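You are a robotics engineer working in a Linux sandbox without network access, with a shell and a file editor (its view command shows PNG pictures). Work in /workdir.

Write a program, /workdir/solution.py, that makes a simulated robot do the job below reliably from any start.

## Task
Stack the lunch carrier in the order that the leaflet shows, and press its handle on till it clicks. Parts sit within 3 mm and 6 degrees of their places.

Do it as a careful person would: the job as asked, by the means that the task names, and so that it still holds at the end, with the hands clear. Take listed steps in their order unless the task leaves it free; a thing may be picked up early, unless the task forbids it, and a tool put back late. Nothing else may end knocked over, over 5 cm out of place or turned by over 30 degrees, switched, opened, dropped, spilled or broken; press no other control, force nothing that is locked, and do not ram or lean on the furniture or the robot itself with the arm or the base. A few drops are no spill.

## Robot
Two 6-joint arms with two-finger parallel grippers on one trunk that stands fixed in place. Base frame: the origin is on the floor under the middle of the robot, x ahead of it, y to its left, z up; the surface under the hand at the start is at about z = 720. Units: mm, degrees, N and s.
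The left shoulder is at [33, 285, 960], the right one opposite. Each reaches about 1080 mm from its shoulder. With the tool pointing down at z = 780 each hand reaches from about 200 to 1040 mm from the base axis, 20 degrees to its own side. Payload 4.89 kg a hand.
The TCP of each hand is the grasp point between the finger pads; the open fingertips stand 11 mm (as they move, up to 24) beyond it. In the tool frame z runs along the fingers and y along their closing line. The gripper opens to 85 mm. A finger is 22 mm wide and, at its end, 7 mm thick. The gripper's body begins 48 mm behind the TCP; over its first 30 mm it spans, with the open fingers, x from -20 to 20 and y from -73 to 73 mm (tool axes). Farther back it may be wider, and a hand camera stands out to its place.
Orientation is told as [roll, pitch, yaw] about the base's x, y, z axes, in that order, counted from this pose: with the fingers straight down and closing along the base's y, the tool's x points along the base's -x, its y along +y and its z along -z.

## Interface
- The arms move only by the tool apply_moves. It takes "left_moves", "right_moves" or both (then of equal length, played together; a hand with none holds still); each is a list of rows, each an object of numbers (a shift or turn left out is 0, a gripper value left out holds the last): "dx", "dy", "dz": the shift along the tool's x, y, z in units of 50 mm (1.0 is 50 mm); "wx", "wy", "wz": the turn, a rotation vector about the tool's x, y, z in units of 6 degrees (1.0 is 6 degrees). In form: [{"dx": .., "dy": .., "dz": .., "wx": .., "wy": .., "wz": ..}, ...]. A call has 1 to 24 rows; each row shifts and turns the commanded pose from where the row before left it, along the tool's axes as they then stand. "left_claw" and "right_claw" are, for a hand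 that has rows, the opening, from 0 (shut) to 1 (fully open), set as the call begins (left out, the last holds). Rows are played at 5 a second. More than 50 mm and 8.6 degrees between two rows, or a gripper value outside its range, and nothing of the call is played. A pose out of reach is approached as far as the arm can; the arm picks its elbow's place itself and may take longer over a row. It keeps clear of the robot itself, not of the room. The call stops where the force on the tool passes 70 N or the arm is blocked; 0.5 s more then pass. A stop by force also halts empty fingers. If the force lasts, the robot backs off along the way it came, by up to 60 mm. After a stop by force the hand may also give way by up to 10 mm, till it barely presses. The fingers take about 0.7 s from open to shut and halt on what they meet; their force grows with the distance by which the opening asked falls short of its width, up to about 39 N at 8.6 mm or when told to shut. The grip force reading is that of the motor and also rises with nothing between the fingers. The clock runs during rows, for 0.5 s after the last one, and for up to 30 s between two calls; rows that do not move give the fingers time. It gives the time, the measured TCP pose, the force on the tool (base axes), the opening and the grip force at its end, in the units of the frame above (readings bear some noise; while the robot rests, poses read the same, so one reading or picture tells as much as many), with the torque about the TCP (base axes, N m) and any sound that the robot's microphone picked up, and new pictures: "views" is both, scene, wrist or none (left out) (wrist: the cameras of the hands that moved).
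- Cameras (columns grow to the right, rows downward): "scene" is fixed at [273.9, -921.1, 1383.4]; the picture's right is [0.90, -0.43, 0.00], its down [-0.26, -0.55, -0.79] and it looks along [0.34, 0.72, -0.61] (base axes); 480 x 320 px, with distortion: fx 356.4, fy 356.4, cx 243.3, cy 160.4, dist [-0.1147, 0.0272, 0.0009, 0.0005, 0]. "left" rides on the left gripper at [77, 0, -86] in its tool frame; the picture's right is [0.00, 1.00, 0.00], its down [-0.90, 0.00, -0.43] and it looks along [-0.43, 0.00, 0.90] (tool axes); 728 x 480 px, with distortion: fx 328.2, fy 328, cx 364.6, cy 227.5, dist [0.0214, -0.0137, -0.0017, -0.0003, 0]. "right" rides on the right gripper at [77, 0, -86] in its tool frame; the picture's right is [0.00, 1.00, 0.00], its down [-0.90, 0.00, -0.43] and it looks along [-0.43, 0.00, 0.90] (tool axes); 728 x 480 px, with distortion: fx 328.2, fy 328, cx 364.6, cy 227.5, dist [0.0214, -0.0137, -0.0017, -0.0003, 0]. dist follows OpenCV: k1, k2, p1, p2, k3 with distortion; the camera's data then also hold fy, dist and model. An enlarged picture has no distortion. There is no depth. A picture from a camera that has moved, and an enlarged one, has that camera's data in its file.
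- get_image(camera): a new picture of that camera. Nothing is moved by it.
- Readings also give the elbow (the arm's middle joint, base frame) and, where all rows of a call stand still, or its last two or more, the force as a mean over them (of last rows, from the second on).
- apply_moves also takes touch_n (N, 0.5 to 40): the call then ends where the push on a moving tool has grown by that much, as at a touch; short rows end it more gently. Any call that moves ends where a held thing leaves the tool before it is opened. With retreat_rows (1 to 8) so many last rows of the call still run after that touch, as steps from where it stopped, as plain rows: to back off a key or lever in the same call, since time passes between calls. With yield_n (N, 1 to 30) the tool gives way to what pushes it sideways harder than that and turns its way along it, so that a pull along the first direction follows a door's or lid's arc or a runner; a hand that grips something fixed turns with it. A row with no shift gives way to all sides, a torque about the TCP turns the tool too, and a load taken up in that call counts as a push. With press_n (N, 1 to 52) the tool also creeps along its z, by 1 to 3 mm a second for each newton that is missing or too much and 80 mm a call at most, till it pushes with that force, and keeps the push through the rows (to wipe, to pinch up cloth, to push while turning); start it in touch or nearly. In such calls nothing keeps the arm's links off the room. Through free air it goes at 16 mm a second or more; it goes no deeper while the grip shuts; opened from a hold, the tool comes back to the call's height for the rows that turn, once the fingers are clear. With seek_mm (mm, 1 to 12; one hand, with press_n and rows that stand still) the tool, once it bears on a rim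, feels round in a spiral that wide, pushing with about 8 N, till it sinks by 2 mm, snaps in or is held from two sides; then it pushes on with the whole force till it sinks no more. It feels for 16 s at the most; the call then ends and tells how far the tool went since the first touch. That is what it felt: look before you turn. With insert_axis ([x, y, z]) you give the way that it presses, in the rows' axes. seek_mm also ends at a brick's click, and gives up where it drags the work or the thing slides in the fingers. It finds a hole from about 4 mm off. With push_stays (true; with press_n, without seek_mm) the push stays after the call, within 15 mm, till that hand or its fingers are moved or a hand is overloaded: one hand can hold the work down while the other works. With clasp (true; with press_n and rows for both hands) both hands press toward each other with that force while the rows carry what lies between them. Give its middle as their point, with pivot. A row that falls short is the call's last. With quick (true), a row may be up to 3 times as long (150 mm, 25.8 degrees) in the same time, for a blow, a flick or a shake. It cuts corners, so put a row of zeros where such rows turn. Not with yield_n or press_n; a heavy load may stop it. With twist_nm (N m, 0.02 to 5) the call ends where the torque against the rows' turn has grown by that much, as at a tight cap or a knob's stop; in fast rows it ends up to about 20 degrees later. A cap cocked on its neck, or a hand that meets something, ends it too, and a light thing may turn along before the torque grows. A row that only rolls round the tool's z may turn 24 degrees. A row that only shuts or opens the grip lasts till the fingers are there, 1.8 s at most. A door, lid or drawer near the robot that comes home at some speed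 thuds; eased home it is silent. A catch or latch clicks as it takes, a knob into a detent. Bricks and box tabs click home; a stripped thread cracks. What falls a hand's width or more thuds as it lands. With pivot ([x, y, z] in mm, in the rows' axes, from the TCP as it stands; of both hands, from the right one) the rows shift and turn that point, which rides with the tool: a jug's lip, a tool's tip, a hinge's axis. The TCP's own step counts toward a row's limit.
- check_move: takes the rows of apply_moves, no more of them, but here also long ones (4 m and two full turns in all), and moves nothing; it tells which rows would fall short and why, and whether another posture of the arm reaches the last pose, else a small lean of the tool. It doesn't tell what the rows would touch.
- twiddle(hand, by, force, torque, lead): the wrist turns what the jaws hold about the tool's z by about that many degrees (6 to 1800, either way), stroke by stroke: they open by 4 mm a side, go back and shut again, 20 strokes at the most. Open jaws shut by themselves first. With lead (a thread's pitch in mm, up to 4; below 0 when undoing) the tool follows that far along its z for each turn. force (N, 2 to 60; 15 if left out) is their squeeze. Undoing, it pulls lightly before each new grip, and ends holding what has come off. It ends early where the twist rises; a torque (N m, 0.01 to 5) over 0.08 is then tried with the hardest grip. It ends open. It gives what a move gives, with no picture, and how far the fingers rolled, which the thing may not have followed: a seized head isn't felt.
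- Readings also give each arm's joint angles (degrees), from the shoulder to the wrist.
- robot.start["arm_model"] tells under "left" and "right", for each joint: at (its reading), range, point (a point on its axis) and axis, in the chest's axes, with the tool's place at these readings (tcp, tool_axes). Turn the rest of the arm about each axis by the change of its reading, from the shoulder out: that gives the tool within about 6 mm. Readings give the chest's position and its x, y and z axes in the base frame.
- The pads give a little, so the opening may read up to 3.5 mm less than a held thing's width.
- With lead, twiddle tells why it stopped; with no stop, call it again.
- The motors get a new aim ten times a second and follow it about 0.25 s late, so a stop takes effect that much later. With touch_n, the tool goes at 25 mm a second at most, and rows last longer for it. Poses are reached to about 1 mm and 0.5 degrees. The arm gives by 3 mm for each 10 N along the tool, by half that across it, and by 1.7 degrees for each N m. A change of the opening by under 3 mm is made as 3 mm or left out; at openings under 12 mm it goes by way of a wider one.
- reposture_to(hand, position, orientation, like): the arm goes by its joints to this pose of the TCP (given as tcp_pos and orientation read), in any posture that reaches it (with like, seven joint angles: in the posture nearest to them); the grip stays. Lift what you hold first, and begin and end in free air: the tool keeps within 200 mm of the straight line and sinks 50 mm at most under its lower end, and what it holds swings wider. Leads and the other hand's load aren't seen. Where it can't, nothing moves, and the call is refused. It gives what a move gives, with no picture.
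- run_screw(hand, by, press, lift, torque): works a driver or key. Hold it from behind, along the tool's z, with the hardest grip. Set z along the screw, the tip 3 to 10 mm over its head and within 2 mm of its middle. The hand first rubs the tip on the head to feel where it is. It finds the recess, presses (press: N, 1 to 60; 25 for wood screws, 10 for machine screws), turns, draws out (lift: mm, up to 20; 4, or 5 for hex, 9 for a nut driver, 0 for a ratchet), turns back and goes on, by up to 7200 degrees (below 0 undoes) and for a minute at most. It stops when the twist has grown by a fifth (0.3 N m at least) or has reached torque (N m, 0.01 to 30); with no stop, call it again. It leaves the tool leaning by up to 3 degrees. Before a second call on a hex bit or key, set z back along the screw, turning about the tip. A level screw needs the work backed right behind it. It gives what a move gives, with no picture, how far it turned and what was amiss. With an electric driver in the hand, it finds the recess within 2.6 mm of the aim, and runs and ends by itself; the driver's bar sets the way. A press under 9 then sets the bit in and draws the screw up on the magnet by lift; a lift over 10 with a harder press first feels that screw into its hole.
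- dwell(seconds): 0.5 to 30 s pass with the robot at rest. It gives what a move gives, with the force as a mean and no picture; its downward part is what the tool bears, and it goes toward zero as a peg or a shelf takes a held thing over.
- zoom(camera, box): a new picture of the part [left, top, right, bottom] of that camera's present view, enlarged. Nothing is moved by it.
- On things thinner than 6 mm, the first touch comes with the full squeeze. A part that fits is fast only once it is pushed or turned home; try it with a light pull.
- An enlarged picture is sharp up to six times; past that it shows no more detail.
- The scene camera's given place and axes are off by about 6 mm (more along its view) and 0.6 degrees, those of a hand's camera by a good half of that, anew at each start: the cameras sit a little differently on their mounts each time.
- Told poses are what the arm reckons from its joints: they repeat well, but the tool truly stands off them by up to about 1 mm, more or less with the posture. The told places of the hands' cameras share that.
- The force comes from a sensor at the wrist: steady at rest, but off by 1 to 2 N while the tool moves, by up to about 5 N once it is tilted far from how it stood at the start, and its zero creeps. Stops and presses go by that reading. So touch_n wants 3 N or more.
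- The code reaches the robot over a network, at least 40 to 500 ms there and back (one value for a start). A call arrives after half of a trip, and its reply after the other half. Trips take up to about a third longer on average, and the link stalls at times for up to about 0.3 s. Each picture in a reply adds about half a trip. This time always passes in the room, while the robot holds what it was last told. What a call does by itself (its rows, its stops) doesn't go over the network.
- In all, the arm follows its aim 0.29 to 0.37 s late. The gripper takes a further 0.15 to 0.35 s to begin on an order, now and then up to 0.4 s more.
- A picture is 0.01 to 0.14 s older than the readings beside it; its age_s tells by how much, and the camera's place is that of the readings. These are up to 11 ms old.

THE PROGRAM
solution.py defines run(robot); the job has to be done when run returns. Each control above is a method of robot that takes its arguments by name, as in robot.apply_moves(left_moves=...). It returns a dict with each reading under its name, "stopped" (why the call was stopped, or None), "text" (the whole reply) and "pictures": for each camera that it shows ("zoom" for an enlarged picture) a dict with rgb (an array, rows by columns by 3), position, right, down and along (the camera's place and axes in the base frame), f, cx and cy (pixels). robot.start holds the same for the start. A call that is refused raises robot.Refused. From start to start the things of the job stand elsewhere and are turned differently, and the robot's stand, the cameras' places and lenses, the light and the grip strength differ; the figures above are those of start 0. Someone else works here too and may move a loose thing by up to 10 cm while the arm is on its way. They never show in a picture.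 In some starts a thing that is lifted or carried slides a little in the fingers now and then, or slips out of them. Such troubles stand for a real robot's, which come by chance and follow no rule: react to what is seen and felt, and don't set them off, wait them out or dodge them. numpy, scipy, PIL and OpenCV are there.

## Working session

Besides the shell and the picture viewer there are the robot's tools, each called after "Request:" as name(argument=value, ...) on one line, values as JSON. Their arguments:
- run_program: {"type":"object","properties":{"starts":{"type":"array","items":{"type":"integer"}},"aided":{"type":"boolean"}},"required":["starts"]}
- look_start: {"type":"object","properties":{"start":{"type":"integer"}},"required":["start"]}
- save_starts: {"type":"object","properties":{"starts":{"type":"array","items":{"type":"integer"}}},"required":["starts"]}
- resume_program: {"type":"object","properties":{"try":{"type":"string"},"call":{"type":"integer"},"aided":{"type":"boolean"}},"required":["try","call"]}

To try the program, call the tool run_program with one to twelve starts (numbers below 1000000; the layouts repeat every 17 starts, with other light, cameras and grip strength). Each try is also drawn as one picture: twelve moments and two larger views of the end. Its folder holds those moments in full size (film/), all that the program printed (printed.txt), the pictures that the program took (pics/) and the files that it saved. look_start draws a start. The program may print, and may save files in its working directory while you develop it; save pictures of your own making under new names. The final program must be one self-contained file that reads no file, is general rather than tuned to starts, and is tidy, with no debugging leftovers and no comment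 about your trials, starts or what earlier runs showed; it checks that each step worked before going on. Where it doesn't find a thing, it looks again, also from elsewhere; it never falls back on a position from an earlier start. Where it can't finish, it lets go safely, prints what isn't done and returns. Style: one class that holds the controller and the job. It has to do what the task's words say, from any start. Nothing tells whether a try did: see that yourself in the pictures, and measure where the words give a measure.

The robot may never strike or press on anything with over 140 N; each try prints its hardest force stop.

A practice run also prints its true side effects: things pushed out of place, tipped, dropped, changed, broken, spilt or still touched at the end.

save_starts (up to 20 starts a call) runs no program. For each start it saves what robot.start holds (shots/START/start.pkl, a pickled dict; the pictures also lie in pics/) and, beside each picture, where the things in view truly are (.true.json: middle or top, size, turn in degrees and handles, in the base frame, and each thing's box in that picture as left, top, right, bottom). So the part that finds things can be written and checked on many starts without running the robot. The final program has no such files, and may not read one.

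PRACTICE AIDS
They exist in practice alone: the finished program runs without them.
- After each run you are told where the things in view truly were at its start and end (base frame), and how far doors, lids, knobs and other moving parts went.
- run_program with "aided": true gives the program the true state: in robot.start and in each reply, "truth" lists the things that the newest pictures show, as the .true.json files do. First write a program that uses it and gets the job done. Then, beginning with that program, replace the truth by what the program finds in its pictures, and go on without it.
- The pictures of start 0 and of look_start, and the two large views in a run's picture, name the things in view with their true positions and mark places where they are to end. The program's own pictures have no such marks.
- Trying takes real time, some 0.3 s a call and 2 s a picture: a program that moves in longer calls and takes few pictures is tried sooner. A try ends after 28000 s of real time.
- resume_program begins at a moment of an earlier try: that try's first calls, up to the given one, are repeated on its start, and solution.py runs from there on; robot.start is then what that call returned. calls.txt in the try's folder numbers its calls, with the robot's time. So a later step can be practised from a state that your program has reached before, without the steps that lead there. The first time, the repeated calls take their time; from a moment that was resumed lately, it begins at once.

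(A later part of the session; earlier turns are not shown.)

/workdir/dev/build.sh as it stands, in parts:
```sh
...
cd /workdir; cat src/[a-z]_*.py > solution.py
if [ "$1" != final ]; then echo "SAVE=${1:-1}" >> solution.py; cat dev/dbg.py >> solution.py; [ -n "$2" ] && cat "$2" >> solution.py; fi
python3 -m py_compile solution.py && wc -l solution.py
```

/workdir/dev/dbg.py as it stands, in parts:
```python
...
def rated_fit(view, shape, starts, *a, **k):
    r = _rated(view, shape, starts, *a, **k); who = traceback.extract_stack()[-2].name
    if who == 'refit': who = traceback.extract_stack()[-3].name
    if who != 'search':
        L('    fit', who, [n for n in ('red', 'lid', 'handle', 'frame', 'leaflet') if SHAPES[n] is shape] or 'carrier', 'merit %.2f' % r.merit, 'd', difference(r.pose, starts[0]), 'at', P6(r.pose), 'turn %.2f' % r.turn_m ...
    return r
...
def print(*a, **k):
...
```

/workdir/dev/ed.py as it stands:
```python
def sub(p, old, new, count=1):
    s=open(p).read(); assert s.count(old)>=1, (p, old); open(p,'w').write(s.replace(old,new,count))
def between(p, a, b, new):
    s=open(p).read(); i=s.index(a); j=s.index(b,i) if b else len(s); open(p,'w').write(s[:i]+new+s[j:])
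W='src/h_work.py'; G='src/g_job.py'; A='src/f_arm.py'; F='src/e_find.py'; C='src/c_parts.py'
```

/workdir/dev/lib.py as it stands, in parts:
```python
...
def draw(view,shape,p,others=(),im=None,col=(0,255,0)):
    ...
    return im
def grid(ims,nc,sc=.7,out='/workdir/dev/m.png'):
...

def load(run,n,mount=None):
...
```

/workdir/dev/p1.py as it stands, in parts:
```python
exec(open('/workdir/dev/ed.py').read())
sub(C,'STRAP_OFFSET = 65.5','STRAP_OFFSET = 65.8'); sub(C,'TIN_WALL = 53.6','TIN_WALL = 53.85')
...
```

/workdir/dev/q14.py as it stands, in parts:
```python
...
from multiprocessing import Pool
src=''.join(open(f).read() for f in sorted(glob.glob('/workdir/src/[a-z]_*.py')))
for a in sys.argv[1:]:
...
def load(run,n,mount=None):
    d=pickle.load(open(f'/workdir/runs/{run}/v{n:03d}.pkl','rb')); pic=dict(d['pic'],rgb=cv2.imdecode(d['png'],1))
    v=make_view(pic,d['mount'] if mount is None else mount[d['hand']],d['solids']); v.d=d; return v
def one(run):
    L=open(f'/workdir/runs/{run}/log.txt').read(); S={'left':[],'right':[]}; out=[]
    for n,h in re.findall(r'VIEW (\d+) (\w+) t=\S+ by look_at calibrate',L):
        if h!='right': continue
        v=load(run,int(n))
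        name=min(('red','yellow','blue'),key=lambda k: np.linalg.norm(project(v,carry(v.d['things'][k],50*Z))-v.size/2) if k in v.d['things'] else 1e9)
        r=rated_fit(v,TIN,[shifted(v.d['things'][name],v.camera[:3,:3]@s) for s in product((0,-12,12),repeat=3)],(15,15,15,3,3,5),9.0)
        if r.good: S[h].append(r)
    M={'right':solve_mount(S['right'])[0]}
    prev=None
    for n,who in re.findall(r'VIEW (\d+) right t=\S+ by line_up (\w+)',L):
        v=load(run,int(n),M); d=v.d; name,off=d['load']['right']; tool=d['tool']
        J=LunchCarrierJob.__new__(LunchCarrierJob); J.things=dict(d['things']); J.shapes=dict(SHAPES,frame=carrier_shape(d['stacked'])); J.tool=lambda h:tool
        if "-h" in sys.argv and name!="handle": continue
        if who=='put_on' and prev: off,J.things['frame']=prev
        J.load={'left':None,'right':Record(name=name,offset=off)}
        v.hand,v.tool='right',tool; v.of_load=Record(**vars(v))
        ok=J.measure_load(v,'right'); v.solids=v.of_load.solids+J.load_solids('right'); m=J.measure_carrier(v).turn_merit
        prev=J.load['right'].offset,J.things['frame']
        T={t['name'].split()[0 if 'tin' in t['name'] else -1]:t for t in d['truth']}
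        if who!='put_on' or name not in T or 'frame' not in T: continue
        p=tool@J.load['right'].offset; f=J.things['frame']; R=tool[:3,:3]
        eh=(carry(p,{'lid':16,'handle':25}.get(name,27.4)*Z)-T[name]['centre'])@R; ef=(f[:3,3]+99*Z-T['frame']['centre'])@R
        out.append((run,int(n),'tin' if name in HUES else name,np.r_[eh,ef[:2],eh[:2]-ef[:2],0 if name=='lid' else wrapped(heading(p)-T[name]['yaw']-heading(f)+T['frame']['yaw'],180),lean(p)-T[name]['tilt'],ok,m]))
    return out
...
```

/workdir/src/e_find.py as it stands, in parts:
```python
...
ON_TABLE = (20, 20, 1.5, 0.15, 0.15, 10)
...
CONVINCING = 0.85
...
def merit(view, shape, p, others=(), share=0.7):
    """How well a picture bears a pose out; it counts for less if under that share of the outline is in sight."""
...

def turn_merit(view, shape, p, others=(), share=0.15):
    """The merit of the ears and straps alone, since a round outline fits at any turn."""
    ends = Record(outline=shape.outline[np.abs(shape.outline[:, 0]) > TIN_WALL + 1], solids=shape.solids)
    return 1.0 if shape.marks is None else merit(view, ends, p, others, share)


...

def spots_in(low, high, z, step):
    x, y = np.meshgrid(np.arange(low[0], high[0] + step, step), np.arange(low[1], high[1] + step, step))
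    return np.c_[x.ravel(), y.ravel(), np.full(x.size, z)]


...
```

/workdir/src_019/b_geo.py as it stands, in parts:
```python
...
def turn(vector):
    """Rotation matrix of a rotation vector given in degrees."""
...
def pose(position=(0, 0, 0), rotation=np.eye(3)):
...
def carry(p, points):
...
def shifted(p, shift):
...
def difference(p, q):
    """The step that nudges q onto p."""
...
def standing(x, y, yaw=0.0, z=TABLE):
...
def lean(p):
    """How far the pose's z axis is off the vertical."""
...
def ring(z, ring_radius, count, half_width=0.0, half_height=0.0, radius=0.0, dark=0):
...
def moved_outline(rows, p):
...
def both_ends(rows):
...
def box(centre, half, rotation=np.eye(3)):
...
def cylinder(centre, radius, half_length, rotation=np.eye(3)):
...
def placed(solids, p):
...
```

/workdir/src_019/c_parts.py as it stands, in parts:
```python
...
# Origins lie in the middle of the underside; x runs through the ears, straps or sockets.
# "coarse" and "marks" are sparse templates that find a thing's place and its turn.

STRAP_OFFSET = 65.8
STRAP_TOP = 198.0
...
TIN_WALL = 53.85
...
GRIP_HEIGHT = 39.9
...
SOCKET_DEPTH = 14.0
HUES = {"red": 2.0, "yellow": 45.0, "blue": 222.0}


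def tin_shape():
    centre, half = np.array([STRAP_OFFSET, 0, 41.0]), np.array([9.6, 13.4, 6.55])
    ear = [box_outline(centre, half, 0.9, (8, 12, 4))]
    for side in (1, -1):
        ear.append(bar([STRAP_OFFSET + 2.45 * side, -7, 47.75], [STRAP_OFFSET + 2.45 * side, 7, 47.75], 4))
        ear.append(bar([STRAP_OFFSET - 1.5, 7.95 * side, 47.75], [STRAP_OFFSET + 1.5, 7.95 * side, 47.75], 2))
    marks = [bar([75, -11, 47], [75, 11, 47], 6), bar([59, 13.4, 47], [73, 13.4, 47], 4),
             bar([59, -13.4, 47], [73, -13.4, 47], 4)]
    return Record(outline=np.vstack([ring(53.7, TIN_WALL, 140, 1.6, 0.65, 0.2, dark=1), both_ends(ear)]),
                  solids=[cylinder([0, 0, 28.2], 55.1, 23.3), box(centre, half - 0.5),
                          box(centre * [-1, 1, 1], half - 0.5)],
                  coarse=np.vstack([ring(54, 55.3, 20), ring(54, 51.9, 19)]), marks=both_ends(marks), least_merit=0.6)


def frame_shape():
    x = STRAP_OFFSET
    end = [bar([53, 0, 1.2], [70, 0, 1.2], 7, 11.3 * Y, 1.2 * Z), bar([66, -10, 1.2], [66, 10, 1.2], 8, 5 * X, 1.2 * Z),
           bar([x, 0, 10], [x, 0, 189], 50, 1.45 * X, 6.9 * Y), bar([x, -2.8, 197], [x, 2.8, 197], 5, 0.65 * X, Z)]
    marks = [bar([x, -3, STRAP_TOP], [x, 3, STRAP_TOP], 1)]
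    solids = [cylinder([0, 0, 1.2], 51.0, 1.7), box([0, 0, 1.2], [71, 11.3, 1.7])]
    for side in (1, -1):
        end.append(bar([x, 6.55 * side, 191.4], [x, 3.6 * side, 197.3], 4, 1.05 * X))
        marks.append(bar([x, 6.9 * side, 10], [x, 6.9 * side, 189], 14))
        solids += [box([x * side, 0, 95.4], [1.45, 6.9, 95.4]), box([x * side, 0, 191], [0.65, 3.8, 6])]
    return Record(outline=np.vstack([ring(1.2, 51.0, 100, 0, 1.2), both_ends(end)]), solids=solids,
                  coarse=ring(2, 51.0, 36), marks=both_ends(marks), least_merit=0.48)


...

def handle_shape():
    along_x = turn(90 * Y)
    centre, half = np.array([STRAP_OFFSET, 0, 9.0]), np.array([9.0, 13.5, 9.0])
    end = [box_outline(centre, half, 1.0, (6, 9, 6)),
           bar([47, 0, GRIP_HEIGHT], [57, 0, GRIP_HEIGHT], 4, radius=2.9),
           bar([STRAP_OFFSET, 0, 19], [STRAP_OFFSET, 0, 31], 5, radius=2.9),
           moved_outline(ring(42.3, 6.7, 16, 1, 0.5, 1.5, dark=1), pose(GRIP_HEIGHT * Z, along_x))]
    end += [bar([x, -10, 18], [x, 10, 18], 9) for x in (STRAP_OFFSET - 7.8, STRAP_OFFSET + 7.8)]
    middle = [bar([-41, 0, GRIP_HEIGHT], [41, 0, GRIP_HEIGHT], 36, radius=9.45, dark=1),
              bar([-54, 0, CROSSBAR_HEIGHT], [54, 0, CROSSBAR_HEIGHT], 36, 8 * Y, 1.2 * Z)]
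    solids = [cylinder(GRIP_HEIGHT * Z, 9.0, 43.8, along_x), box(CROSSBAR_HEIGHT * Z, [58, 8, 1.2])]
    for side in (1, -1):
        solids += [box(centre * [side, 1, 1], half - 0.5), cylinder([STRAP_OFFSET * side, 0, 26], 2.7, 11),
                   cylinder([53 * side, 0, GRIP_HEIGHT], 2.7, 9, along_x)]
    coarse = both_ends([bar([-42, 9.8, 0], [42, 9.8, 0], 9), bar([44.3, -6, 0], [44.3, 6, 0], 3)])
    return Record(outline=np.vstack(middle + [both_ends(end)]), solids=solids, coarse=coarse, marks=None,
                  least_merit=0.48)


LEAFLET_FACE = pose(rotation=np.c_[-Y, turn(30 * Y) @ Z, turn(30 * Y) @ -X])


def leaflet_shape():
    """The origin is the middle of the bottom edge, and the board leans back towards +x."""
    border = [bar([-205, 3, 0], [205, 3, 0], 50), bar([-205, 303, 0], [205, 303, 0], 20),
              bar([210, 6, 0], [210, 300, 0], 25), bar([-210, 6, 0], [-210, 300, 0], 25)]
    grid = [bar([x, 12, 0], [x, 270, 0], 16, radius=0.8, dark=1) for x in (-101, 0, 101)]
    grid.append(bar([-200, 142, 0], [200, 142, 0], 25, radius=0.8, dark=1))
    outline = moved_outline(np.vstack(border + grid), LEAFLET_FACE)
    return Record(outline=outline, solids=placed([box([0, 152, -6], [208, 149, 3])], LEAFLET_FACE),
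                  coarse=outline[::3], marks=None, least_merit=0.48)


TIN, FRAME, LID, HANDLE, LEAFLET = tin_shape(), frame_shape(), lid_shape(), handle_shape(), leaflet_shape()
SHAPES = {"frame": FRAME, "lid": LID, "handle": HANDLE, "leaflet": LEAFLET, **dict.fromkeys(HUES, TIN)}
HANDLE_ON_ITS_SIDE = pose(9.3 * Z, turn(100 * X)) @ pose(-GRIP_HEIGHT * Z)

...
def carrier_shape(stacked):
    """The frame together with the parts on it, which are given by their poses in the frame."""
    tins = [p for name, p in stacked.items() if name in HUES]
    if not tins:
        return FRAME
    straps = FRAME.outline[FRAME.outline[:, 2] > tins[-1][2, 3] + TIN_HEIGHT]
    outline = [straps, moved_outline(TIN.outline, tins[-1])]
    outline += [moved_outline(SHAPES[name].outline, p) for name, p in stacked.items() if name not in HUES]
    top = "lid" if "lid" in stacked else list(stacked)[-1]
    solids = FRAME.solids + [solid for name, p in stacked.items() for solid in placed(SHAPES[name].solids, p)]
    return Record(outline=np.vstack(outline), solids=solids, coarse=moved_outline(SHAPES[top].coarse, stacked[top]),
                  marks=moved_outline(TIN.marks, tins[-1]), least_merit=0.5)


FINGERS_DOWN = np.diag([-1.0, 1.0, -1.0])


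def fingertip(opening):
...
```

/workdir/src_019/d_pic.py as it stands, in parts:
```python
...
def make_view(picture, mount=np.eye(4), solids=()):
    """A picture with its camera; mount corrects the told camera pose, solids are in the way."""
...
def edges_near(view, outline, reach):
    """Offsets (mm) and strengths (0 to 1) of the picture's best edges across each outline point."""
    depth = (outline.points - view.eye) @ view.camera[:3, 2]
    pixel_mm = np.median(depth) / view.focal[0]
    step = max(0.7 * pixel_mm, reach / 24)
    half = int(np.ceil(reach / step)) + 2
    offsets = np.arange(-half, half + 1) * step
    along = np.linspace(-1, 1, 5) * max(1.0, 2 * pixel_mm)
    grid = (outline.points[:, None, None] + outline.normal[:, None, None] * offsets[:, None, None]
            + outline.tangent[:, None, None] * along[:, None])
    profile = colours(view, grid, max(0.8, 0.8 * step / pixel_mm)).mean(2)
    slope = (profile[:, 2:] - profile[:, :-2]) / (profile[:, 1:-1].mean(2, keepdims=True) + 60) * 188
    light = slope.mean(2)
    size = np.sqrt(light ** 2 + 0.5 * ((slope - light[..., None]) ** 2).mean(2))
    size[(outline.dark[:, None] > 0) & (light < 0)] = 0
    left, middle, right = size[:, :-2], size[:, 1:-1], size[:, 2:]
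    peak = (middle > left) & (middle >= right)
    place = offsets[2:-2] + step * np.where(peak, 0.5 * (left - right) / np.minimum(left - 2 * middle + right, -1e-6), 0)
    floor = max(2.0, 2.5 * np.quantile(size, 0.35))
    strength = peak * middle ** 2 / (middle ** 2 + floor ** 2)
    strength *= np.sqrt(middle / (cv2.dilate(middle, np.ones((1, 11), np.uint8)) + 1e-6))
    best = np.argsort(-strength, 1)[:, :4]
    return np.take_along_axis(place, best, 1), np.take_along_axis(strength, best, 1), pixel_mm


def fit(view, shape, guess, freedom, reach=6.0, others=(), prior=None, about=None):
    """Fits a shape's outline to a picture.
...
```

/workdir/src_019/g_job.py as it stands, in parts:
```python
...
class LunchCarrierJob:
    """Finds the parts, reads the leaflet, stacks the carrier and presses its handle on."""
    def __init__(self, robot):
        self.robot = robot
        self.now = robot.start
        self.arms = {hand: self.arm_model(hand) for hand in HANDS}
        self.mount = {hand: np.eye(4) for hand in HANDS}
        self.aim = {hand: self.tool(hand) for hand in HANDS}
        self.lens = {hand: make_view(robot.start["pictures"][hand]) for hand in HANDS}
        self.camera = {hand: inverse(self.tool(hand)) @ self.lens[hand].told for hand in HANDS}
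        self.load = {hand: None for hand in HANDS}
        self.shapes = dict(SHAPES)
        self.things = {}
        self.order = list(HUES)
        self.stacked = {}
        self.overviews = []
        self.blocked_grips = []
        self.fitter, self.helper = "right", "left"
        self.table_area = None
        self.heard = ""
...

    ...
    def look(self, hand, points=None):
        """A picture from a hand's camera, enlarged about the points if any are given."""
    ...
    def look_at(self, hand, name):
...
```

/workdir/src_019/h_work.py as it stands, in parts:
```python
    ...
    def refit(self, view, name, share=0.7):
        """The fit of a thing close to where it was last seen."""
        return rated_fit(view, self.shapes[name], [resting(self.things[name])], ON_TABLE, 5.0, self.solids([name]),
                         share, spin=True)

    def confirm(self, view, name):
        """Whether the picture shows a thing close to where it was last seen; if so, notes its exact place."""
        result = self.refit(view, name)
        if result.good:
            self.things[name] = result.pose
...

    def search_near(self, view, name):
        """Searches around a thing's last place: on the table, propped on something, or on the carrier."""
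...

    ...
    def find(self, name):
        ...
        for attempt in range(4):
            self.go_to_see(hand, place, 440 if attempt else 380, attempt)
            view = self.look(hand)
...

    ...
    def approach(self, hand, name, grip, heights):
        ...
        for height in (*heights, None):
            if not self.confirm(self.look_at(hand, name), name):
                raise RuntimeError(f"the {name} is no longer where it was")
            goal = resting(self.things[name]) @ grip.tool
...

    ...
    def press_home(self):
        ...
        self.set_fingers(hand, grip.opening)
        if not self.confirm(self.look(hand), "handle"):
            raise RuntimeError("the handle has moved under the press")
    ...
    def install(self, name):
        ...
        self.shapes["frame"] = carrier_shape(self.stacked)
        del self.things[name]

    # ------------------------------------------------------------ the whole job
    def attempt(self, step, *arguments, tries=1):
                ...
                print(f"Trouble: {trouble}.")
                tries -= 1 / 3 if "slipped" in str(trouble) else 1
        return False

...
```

```bash
cd /workdir && cat > dev/q20.py <<'EOF'
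exec(open('/workdir/dev/lib.py').read())
import re
from multiprocessing import Pool
E1=Record(outline=HANDLE.outline[np.abs(HANDLE.outline[:,0])>55],solids=HANDLE.solids)
E2=Record(outline=HANDLE.outline[HANDLE.outline[:,2]<32],solids=HANDLE.solids)
def one(run):
    L=open(f'/workdir/runs/{run}/log.txt').read(); out=[]
    for m in re.finditer(r'VIEW (\d+) (\w+) t=\S+ by (\w+) (\w+)\n((?:    .*\n)*)',L):
        n,who=int(m[1]),m[3]+'/'+m[4]
        for f in re.finditer(r"fit (confirm|measure_load|is_seated|take_stock) \['handle'\] merit (\S+) d \[.*?\] at \[(.*?)\]",m[5]):
            if float(f[2])<0.42: continue
            v=load(run,n); d=v.d; at=np.array(f[3].split(),float)
            holder=[h for h in HANDS if d['load'][h]]
            if f[1]=='measure_load':
                if holder[0]!=d['hand']:
                    p=pose(at[:3],turn(at[3]*Z)@turn(at[4]*X))
                else: p=d['tool']@d['load'][holder[0]][1]; p=pose(at[:3],p[:3,:3])
                others=[]; p=fit(v,HANDLE,p,(2,2,2,3,3,3),4.0).pose; who+='/own' if holder[0]==d['hand'] else '/other'
            else:
                p=pose(at[:3],turn(at[3]*Z)@turn(at[4]*X))
                others=[s for k,q in d['things'].items() if k!='handle' for s in placed(carrier_shape(d['stacked']).solids if k=='frame' else SHAPES[k].solids,q)]
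                p=fit(v,HANDLE,p,(1,1,1,1,1,1),2.5,others).pose; who+='/'+f[1]+('/lying' if at[4]>45 else '')
            T=[t for t in d['truth'] or [] if 'handle' in t['name']]
            err=np.linalg.norm(carry(p,25*Z)-T[0]['centre']) if T else 0
            w=[0,0,0]
            if 'lying' in who:
                q=shifted(pose(rotation=turn(180*Z))@p,0*Z); q=shifted(q,carry(p,GRIP_HEIGHT*Z)-carry(q,GRIP_HEIGHT*Z))
                q=fit(v,HANDLE,q,ON_TABLE,5.0,others).pose; w=[merit(v,HANDLE,q,others),merit(v,E1,q,others,.15),merit(v,E2,q,others,.15)]
            out.append((run,n,who,err,merit(v,HANDLE,p,others),merit(v,E1,p,others,.15),merit(v,E2,p,others,.15),*w))
    return out
HANDS=('left','right')
runs=[d.split('/')[-1] for d in sorted(glob.glob('/workdir/runs/01[589]_*'))]
res=sum(Pool(2).map(one,runs),[])
for k in sorted({r[2] for r in res}):
    a=np.array([r[3:] for r in res if r[2]==k and r[3]<12])
    if len(a): print(k,len(a),'merit',np.quantile(a[:,1],[0,.05,.5]),'E1',np.quantile(a[:,2],[0,.05,.5]),'E2',np.quantile(a[:,3],[0,.05,.5]),'mirror max',a[:,4:].max(0))
for r in res:
    if r[3]>=12: print(r[:3],np.array(r[3:]))
EOF
OMP_NUM_THREADS=1 python3 dev/q20.py; cat > /tmp/v.py <<'EOF'
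exec(open('/workdir/dev/lib.py').read())
ims=[]
for n in (68,69,70):
    v=load('019_start58',n); ims.append(draw(v,HANDLE,load('019_start58',n+1).d['things']['handle']))
v=load('019_start56',32); ims.append(draw(v,TIN,v.d['things']['blue']))
grid(ims,2,1.0)
EOF
python3 /tmp/v.py
```

```text
find/fetch/confirm 8 merit [0.5  0.52 0.61] E1 [0.28 0.3  0.43] E2 [0.3  0.34 0.5 ] mirror max [0. 0. 0.]
find/fetch/confirm/lying 44 merit [0.48 0.58 0.77] E1 [0.24 0.36 0.53] E2 [0.4  0.43 0.69] mirror max [0.39 0.16 0.09]
find/fetch/take_stock 18 merit [0.42 0.49 0.59] E1 [0.22 0.23 0.42] E2 [0.26 0.28 0.47] mirror max [0. 0. 0.]
find/fetch/take_stock/lying 75 merit [0.43 0.52 0.7 ] E1 [0.21 0.27 0.52] E2 [0.27 0.4  0.64] mirror max [0.45 0.13 0.17]
find/install/take_stock 16 merit [0.31 0.45 0.67] E1 [0.21 0.25 0.42] E2 [0.31 0.36 0.57] mirror max [0. 0. 0.]
find/install/take_stock/lying 149 merit [0.47 0.63 0.71] E1 [0.34 0.41 0.54] E2 [0.4  0.49 0.64] mirror max [0.71 0.37 0.35]
hand_over/fetch/other 33 merit [0.65 0.66 0.75] E1 [0.61 0.65 0.73] E2 [0.61 0.66 0.76] mirror max [0. 0. 0.]
hand_over/fetch/own 32 merit [0.35 0.39 0.5 ] E1 [0.48 0.56 0.76] E2 [0.48 0.56 0.75] mirror max [0. 0. 0.]
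is_seated/install/is_seated 39 merit [0.31 0.33 0.67] E1 [0.13 0.2  0.52] E2 [0.29 0.34 0.53] mirror max [0. 0. 0.]
line_up/hover/own 35 merit [0.57 0.66 0.72] E1 [0.48 0.54 0.73] E2 [0.49 0.61 0.77] mirror max [0. 0. 0.]
line_up/put_on/own 54 merit [0.47 0.63 0.71] E1 [0.49 0.51 0.67] E2 [0.5  0.6  0.71] mirror max [0. 0. 0.]
look_at/approach/confirm 90 merit [0.35 0.76 0.82] E1 [0.53 0.64 0.75] E2 [0.49 0.64 0.76] mirror max [0. 0. 0.]
look_at/approach/confirm/lying 128 merit [0.56 0.63 0.73] E1 [0.31 0.43 0.6 ] E2 [0.53 0.59 0.71] mirror max [0.51 0.12 0.04]
press_home/install/confirm 33 merit [0.68 0.69 0.77] E1 [0.46 0.49 0.66] E2 [0.47 0.5  0.64] mirror max [0. 0. 0.]
set_down/clear_hands/own 1 merit [0.75 0.75 0.75] E1 [0.67 0.67 0.67] E2 [0.75 0.75 0.75] mirror max [0. 0. 0.]
('019_start58', 69, 'find/fetch/confirm/lying') [16.58  0.5   0.2   0.44  0.22  0.09  0.04]
('019_start58', 70, 'look_at/approach/confirm/lying') [14.23  0.48  0.22  0.39  0.25  0.01 -0.  ]
('019_start58', 71, 'find/install/take_stock/lying') [16.45  0.47  0.25  0.5   0.14 -0.   -0.  ]
('019_start58', 72, 'find/fetch/confirm/lying') [16.88  0.53  0.22  0.47  0.23  0.05  0.02]
('019_start58', 73, 'look_at/approach/confirm/lying') [12.88  0.41  0.09  0.29  0.26 -0.    0.01]
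('019_start58', 74, 'find/install/take_stock/lying') [17.96  0.59  0.37  0.57  0.35  0.08  0.08]
('019_start58', 75, 'find/fetch/confirm/lying') [15.98  0.55  0.23  0.49  0.2   0.01 -0.01]
('019_start58', 76, 'look_at/approach/confirm/lying') [13.89  0.46  0.17  0.35  0.27  0.04  0.02]
('019_start58', 77, 'find/install/take_stock/lying') [14.78  0.61  0.36  0.59  0.3   0.02  0.02]
('019_start58', 78, 'find/fetch/confirm/lying') [16.98  0.51  0.19  0.46  0.19  0.02 -0.  ]
('019_start58', 79, 'look_at/approach/confirm/lying') [13.57  0.44  0.14  0.33  0.27  0.01  0.02]
('019_start58', 80, 'find/install/take_stock/lying') [16.3   0.47  0.27  0.51  0.13  0.07  0.03]
('019_start58', 81, 'find/fetch/confirm/lying') [17.57  0.5   0.19  0.46  0.21  0.04 -0.  ]
('019_start58', 82, 'look_at/approach/confirm/lying') [13.94  0.46  0.08  0.34  0.26  0.01 -0.01]
('019_start58', 83, 'find/install/take_stock/lying') [16.16  0.47  0.27  0.51  0.17  0.01  0.01]
('019_start58', 84, 'find/fetch/confirm/lying') [16.7   0.56  0.25  0.49  0.24  0.1   0.04]
('019_start58', 85, 'look_at/approach/confirm/lying') [13.29  0.43  0.12  0.33  0.28  0.    0.01]
('019_start58', 86, 'find/install/take_stock/lying') [17.98  0.58  0.36  0.56  0.37  0.05  0.03]
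('019_start58', 87, 'find/fetch/confirm/lying') [16.88  0.53  0.23  0.46  0.2  -0.01 -0.02]
('019_start58', 88, 'look_at/approach/confirm/lying') [13.91  0.46  0.12  0.37  0.25 -0.02 -0.01]
('019_start58', 89, 'find/install/take_stock/lying') [16.12  0.49  0.29  0.52  0.12  0.02  0.01]
('019_start58', 90, 'find/fetch/confirm/lying') [16.01  0.55  0.23  0.49  0.23  0.03  0.  ]
('019_start58', 91, 'look_at/approach/confirm/lying') [13.59  0.53  0.25  0.45  0.24 -0.04 -0.01]
('019_start58', 92, 'look_at/approach/confirm/lying') [12.73  0.54  0.28  0.56  0.14  0.02  0.03]
('019_start58', 93, 'look_at/approach/confirm/lying') [12.65  0.48  0.44  0.55  0.08  0.06  0.02]
```

View /workdir/dev/m.png

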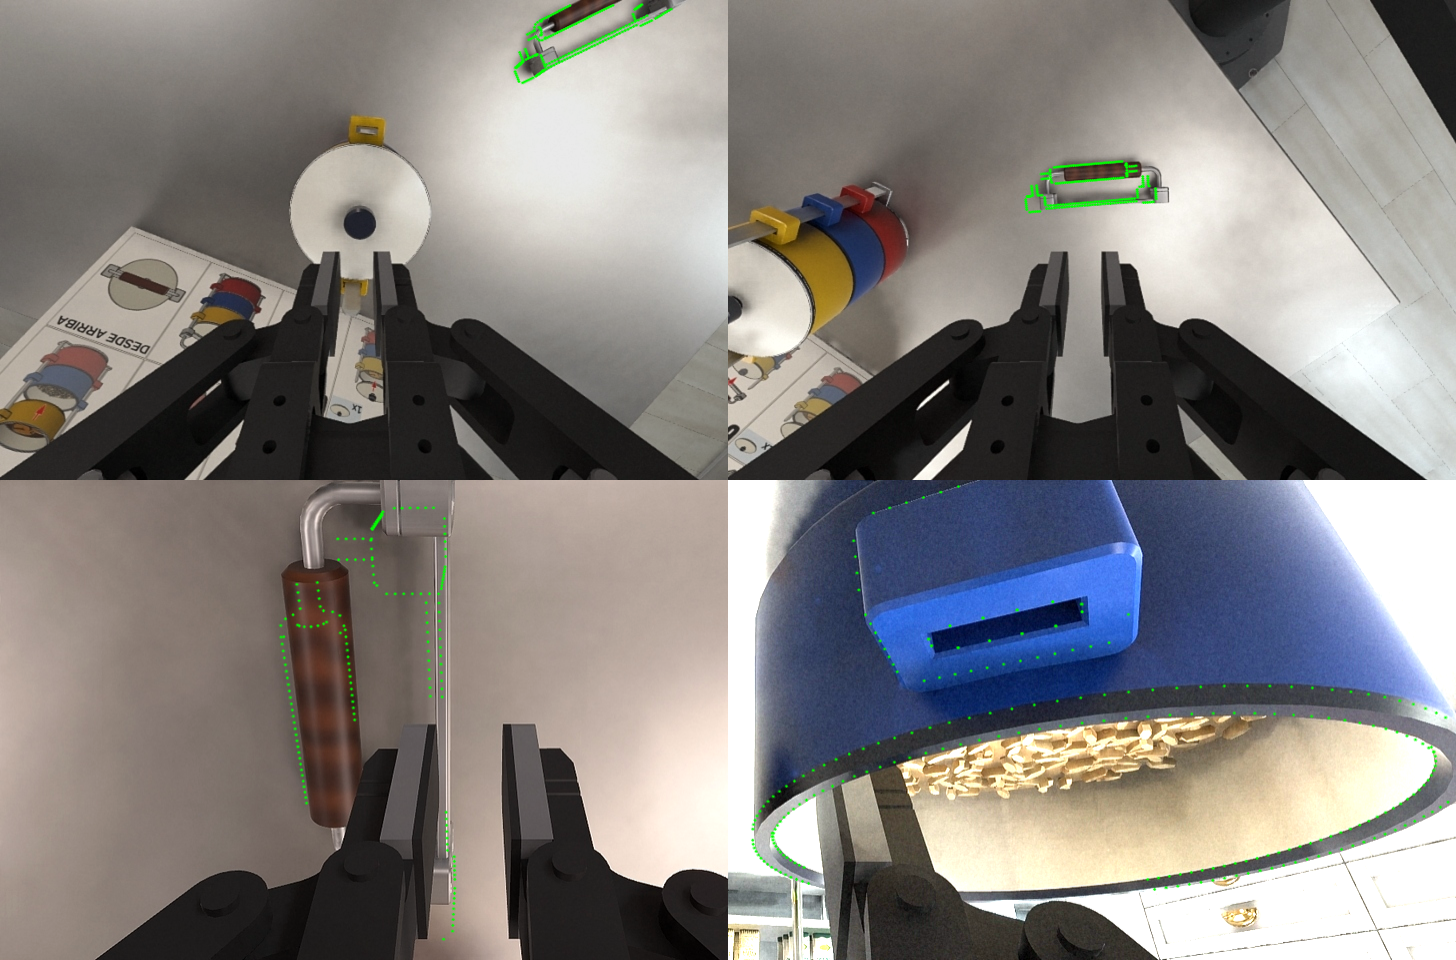

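```bash
cd /workdir && cat > /tmp/e.py <<'EOF'
exec(open('dev/ed.py').read())
sub(C,'''# "coarse" and "marks" are sparse templates that find a thing's place and its turn.
''','''# "coarse" and "marks" are sparse templates that find a thing's place and its turn.
# "doubts" are changes of the pose under which the round or long edges still fit, so that only the ends tell.
''')
sub(C,'''HUES = {"red": 2.0, "yellow": 45.0, "blue": 222.0}
''','''HUES = {"red": 2.0, "yellow": 45.0, "blue": 222.0}
ALL_TURNS = [standing(0, 0, yaw, 0) for yaw in np.arange(-90, 90, 0.75)]
ALL_SLIDES = [pose(shift * X) for shift in np.arange(-35, 35, 0.7)]


def make_shape(outline, solids, coarse, least_merit, marks=None, doubts=()):
    is_end = np.abs(outline[:, 3]) < 0.5 if doubts is ALL_SLIDES else np.abs(outline[:, 0]) > TIN_WALL + 1
    return Record(outline=outline, solids=solids, coarse=coarse, least_merit=least_merit, marks=marks, doubts=doubts,
                  ends=Record(outline=outline[is_end], solids=solids))
''')
between(C,'    return Record(outline=np.vstack([ring(53.7','def frame_shape','''    outline = np.vstack([ring(53.7, TIN_WALL, 140, 1.6, 0.65, 0.2, dark=1), both_ends(ear)])
    solids = [cylinder([0, 0, 28.2], 55.1, 23.3), box(centre, half - 0.5), box(centre * [-1, 1, 1], half - 0.5)]
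    coarse = np.vstack([ring(54, 55.3, 20), ring(54, 51.9, 19)])
    return make_shape(outline, solids, coarse, 0.6, both_ends(marks), ALL_TURNS)


''')
between(C,'    return Record(outline=np.vstack([ring(1.2, 51.0','def handle_shape','''    outline = np.vstack([ring(1.2, 51.0, 100, 0, 1.2), both_ends(end)])
    return make_shape(outline, solids, ring(2, 51.0, 36), 0.48, both_ends(marks), ALL_TURNS)


def lid_shape():
    outline = np.vstack([ring(6.95, 52.85, 120, 2.5, 0, 0.5), ring(25.4, 8.7, 40, 2, 4.4, 1, dark=1)])
    solids = [cylinder([0, 0, 6.95], 55.3, 1.5), cylinder([0, 0, 25.4], 11.2, 5.4)]
    return make_shape(outline, solids, np.vstack([ring(7, 55.7, 28), ring(26, 12.3, 10)]), 0.7)


''')
between(C,'    return Record(outline=np.vstack(middle','\n\nLEAFLET_FACE =','''    return make_shape(np.vstack(middle + [both_ends(end)]), solids, coarse, 0.48, doubts=ALL_SLIDES)
''')
between(C,'    return Record(outline=outline, solids=placed([box([0, 152','\n\nTIN, FRAME','''    return make_shape(outline, placed([box([0, 152, -6], [208, 149, 3])], LEAFLET_FACE), outline[::3], 0.48)
''')
between(C,'    return Record(outline=np.vstack(outline), solids=solids, coarse=moved','\n\nFINGERS_DOWN','''    coarse = moved_outline(SHAPES[top].coarse, stacked[top])
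    return make_shape(np.vstack(outline), solids, coarse, 0.5, moved_outline(TIN.marks, tins[-1]), ALL_TURNS)
''')
between(F,'def turn_merit(','def spots_in(','''def rated_fit(view, shape, starts, freedom, reach, others=(), share=0.7, doubt=False, prior=None, about=None):
    """The best of the fits from several starts, with its merit, that of its ends, and whether these will do.

    With doubt, all the poses that only the ends tell apart are tried as well.
    """
    def rated(start):
        result = fit(view, shape, start, freedom, reach, others, prior, about)
        result.merit = merit(view, shape, result.pose, others, share)
        result.ends = merit(view, shape.ends, result.pose, others, 0.15) if shape.doubts else 1.0
        result.good = result.merit > shape.least_merit and result.ends > (0.15 if shape is HANDLE else 0.3)
        result.rank = result.merit - (0 if prior is None else 0.012 * np.linalg.norm(difference(result.pose, prior)))
        return result

    best = rated(starts[0])
    for start in starts[1:]:
        if best.merit < CONVINCING:
            best = max(best, rated(start), key=lambda result: result.rank)
    if doubt and best.merit > 0.25 and best.ends < 0.7:
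        rivals = (best.pose @ change for change in shape.doubts)
        rival = rated(max(rivals, key=lambda p: merit(view, shape.ends, p, others, 0.5)))
        if rival.merit > best.merit and rival.ends > max(0.4, best.ends + 0.1):
            return rival
    return best


''')
s=open(W).read().replace('spin=True','doubt=True').replace('.turn_merit','.ends'); open(W,'w').write(s)
sub(W,'''    def confirm(self, view, name):
        """Whether the picture shows a thing close to where it was last seen; if so, notes its exact place."""
        result = self.refit(view, name)
''','''    def confirm(self, view, name, share=0.7):
        """Whether the picture shows a thing close to where it was last seen; if so, notes its exact place."""
        result = self.refit(view, name, share)
''')
sub(W,'''            if not self.confirm(self.look_at(hand, name), name):
                raise''','''            if not self.confirm(self.look_at(hand, name), name, share=0.3):
                self.failed_grips.append(self.things[name] @ grip.tool)
                raise''')
sub(W,'440 if attempt else 380, attempt)','440 if attempt else 380, attempt + self.setbacks)')
for p in (W,G):
    s=open(p).read().replace('blocked_grips','failed_grips'); open(p,'w').write(s)
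sub(G,'''        self.failed_grips = []
''','''        self.failed_grips = []
        self.setbacks = 0
''')
sub(W,'''                tries -= 1 / 3 if "slipped" in str(trouble) else 1
''','''                slipped = "slipped" in str(trouble)
                tries -= 1 / 3 if slipped else 1
                self.setbacks += not slipped
''')
sub(W,'''        del self.things[name]
''','''        self.setbacks = 0
        del self.things[name]
''')
sub('dev/dbg.py','r.turn_merit','r.ends'); sub('dev/q14.py','.turn_merit','.ends')
EOF
python3 /tmp/e.py; cat > dev/q21.py <<'EOF'
# replay of all confirms with the present code
import glob,pickle,json,sys,time,re,os
from multiprocessing import Pool
src=''.join(open(f).read() for f in sorted(glob.glob('/workdir/src/[a-z]_*.py')))
for a in sys.argv[1:]:
    if '=>' in a:
        o,n=a.split('=>'); assert o in src,o; src=src.replace(o,n)
exec(src); np.set_printoptions(precision=2,suppress=True,linewidth=170)
def load(run,n):
    d=pickle.load(open(f'/workdir/runs/{run}/v{n:03d}.pkl','rb')); pic=dict(d['pic'],rgb=cv2.imdecode(d['png'],1))
    v=make_view(pic,d['mount'],d['solids']); v.d=d; return v
def one(run):
    L=open(f'/workdir/runs/{run}/log.txt').read(); out=[]
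    for m in re.finditer(r"VIEW (\d+) (\w+) t=\S+ by (\w+) (\w+)\n    fit confirm (\S+) merit \S+ d \[.*?\] at \[(.*?)\]",L):
        n,who=int(m[1]),m[3]+'/'+m[4]; v=load(run,n); d=v.d; at=np.array(m[6].split(),float)
        if 'sight' in who: continue
        name=min(d['things'],key=lambda k:np.linalg.norm(d['things'][k][:3,3]-at[:3]))
        J=LunchCarrierJob.__new__(LunchCarrierJob); J.things=dict(d['things']); J.shapes=dict(SHAPES,frame=carrier_shape(d['stacked'])); J.load={}
        t=time.process_time(); r=J.refit(v,name,0.3 if 'approach' in who else 0.7); t=time.process_time()-t
        T=[t for t in d['truth'] or [] if name in t['name'] and ('tin' in t['name'])==(name in HUES)]
        err=np.linalg.norm((carry(r.pose,{'lid':16,'handle':25,'frame':99}.get(name,27.4)*Z)-T[0]['centre'])[:2]) if T else -1
        out.append((run,n,who,'tin' if name in HUES else name+('/lying' if lean(r.pose)>45 else ''),err,r.merit,r.ends,r.good,t))
    return out
runs=[d.split('/')[-1] for d in sorted(glob.glob('/workdir/runs/01[89]_*'))]
res=sum(Pool(2).map(one,runs),[])
for k in sorted({r[2:4] for r in res}):
    a=np.array([r[4:] for r in res if r[2:4]==k and 0<=r[4]<8],float)
    if len(a): print(k,len(a),'merit',np.quantile(a[:,1],[0,.05,.5]),'ends',np.quantile(a[:,2],[0,.05,.5]),'not good',(a[:,3]==0).sum(),'cpu %.2f'%a[:,4].mean())
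for r in res:
    if not 0<=r[4]<8 or not r[7]: print(r[:4],np.array(r[4:],float))
EOF
time OMP_NUM_THREADS=1 python3 dev/q21.py
```

```text
('find/fetch', 'handle') 6 merit [0.56 0.56 0.61] ends [0.35 0.35 0.47] not good 0 cpu 0.32
('find/fetch', 'handle/lying') 29 merit [0.47 0.58 0.79] ends [0.27 0.39 0.6 ] not good 1 cpu 0.27
('find/fetch', 'lid') 24 merit [0.81 0.82 0.94] ends [1. 1. 1.] not good 0 cpu 0.09
('find/fetch', 'tin') 94 merit [0.84 0.86 0.9 ] ends [0.69 0.73 0.83] not good 0 cpu 0.12
('find/install', 'frame') 155 merit [0.53 0.62 0.81] ends [0.36 0.51 0.68] not good 0 cpu 0.41
('look_at/approach', 'handle') 59 merit [0.73 0.76 0.82] ends [0.6  0.65 0.76] not good 0 cpu 0.13
('look_at/approach', 'handle/lying') 70 merit [0.54 0.61 0.73] ends [0.33 0.39 0.56] not good 0 cpu 0.29
('look_at/approach', 'lid') 73 merit [0.88 0.9  0.94] ends [1. 1. 1.] not good 0 cpu 0.09
('look_at/approach', 'tin') 294 merit [0.57 0.81 0.92] ends [0.49 0.61 0.84] not good 6 cpu 0.14
('press_home/install', 'handle') 22 merit [0.67 0.7  0.78] ends [0.46 0.48 0.69] not good 0 cpu 0.21
('018_start38', 57, 'look_at/approach', 'handle') [55.39  0.    0.01  0.    0.1 ]
('018_start42', 26, 'find/fetch', 'tin') [8.65 0.51 0.28 0.   0.5 ]
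('018_start43', 50, 'find/fetch', 'handle/lying') [1.5  0.47 0.27 0.   0.32]
('018_start46', 65, 'look_at/approach', 'lid') [74.08 -0.01  1.    0.    0.09]
('018_start46', 67, 'find/fetch', 'lid') [77.15  0.    1.    0.    0.08]
('018_start47', 20, 'look_at/approach', 'tin') [77.34 -0.02  0.04  0.    0.1 ]
('018_start47', 22, 'find/fetch', 'tin') [75.63 -0.08  0.03  0.    0.1 ]
('018_start48', 33, 'look_at/approach', 'tin') [54.8   0.04  0.01  0.    0.1 ]
('019_start49', 32, 'find/fetch', 'tin') [38.08  0.06  0.02  0.    0.09]
('019_start53', 21, 'look_at/approach', 'tin') [56.05 -0.03  0.    0.    0.1 ]
('019_start53', 23, 'find/fetch', 'tin') [58.49 -0.05 -0.02  0.    0.1 ]
('019_start54', 21, 'look_at/approach', 'tin') [66.05 -0.02  0.08  0.    0.1 ]
('019_start54', 23, 'find/fetch', 'tin') [68.43 -0.04  0.15  0.    0.1 ]
('019_start55', 29, 'look_at/approach', 'tin') [58.26  0.04  0.07  0.    0.1 ]
('019_start55', 31, 'find/fetch', 'tin') [63.32 -0.04  0.01  0.    0.1 ]
('019_start55', 32, 'find/fetch', 'tin') [55.4   0.17  0.02  0.    0.1 ]
('019_start56', 32, 'look_at/approach', 'tin') [0.22 0.59 0.61 0.   0.45]
('019_start56', 37, 'look_at/approach', 'tin') [0.37 0.59 0.62 0.   0.45]
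('019_start56', 52, 'look_at/approach', 'tin') [0.18 0.57 0.59 0.   0.44]
('019_start56', 57, 'look_at/approach', 'tin') [0.07 0.58 0.61 0.   0.45]
('019_start56', 62, 'look_at/approach', 'tin') [0.2  0.59 0.62 0.   0.45]
('019_start56', 67, 'look_at/approach', 'tin') [0.25 0.58 0.62 0.   0.45]
('019_start58', 45, 'find/fetch', 'tin') [69.37 -0.02  0.02  0.    0.09]
('019_start59', 21, 'look_at/approach', 'tin') [77.78 -0.19 -0.21  0.    0.1 ]
('019_start59', 23, 'find/fetch', 'tin') [80.25 -0.14 -0.2   0.    0.09]
real	1m29.387s
user	2m52.356s
sys	0m2.293s
```

```bash
cd /workdir && cat > /tmp/e.py <<'EOF'
exec(open('dev/ed.py').read())
between(W,'    def confirm(self','    def search_near','''    def confirm(self, view, name, close_up=False):
        """Whether the picture shows a thing close to where it was last seen; if so, notes its exact place.

        A close-up shows only a part of the thing, so a weak fit will do if it agrees with the last sighting.
        """
        result = self.refit(view, name, 0.3 if close_up else 0.7)
        if result.good:
            self.things[name] = result.pose
        agrees = np.linalg.norm(difference(result.pose, self.things[name])) < 3
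        return result.good or close_up and agrees and result.merit > 0.4

''')
sub(W,'name, share=0.3):','name, close_up=True):')
sub(W,'self.confirm(self.look(hand), "handle")','self.confirm(self.look(hand), "handle", close_up=True)')
sub('src/d_pic.py','''    place = offsets[2:-2] + step * np.where(peak, 0.5 * (left - right) / np.minimum(left - 2 * middle + right, -1e-6), 0)
''','''    place = offsets[2:-2] + step * peak * 0.5 * (left - right) / np.minimum(left - 2 * middle + right, -1e-6)
''')
EOF
python3 /tmp/e.py; OMP_NUM_THREADS=1 python3 dev/q14.py; dev/build.sh 1; rm -rf src_020; cp -r src src_020; awk 'length>120{print FILENAME":"FNR": "length}' src/*.py; python3 dev/stats.py 019
```

```text
      load xyz, frame xy, rel xy, yaw, lean, ok, merit
tin 96 mean [-0.57 -0.31  0.71 -0.23 -0.61 -0.34  0.3   0.01 -0.46  1.    0.69] 
        std [0.83 1.   0.38 0.88 1.28 0.5  0.75 0.55 0.47 0.   0.11] rms rel [0.61 0.81]
lid 34 mean [-0.52 -0.29 -0.04 -0.86 -0.4   0.34  0.12  0.   -0.18  1.    0.64] 
        std [0.82 0.96 0.45 0.93 1.15 0.45 0.51 0.   0.99 0.   0.07] rms rel [0.56 0.52]
handle 55 mean [-0.72 -0.16  0.23 -0.53 -0.54 -0.19  0.37 -0.14  0.1   1.    0.67] 
        std [0.75 1.23 0.45 0.82 1.6  0.41 0.95 2.49 0.62 0.   0.11] rms rel [0.45 1.02]
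1643 solution.py
019_start38 red.84HL red.86HL red.84HL lid.90HL han.68HL ['15snap'] [] CPU total 75.951373457
019_start49 red.89HL red.86HL red.87HL lid.95HL han.79HL ['15', '30snap'] [] CPU total 73.84874731
019_start50 red.89HL red.84HL red.90HL lid.88HLL han.72HL ['15snap'] [] CPU total 67.806194225
019_start51 red.81HS red.81HL red.86HL red.85HL lid.88HL han.59HL ['15snap'] [] CPU total 77.416273311
019_start52 red.92HL red.90HL red.88HL lid.90HL han.75HL ['15snap'] [] CPU total 66.768381788
019_start53 red.87HL red.89HL red.88HL lid.85HL han.77HL ['15', '30snap'] [] CPU total 65.653220443
019_start54 red.84HS red.86HL red.82HL red.85HL lid.86HL han.74HL ['15', '30snap'] [] CPU total 72.962434256
019_start55 red.85HL red.87HL red.84HL lid.91HL han.71HL ['15snap'] [] CPU total 75.043472311
019_start56 red.89HS red.89HL [] [] CPU total 77.737685792
019_start57 red.85HL red.88HL red.83HL lid.88HL han.73HLLL ['15', '30snap'] [] CPU total 72.554842536
019_start58 red.87HL red.87HL red.87HLL lid.87HL [] [] CPU total 75.843027058
019_start59 red.87HL red.85HL red.87HL lid.93HL han.81HL ['15snap'] [] CPU total 66.976162061
```

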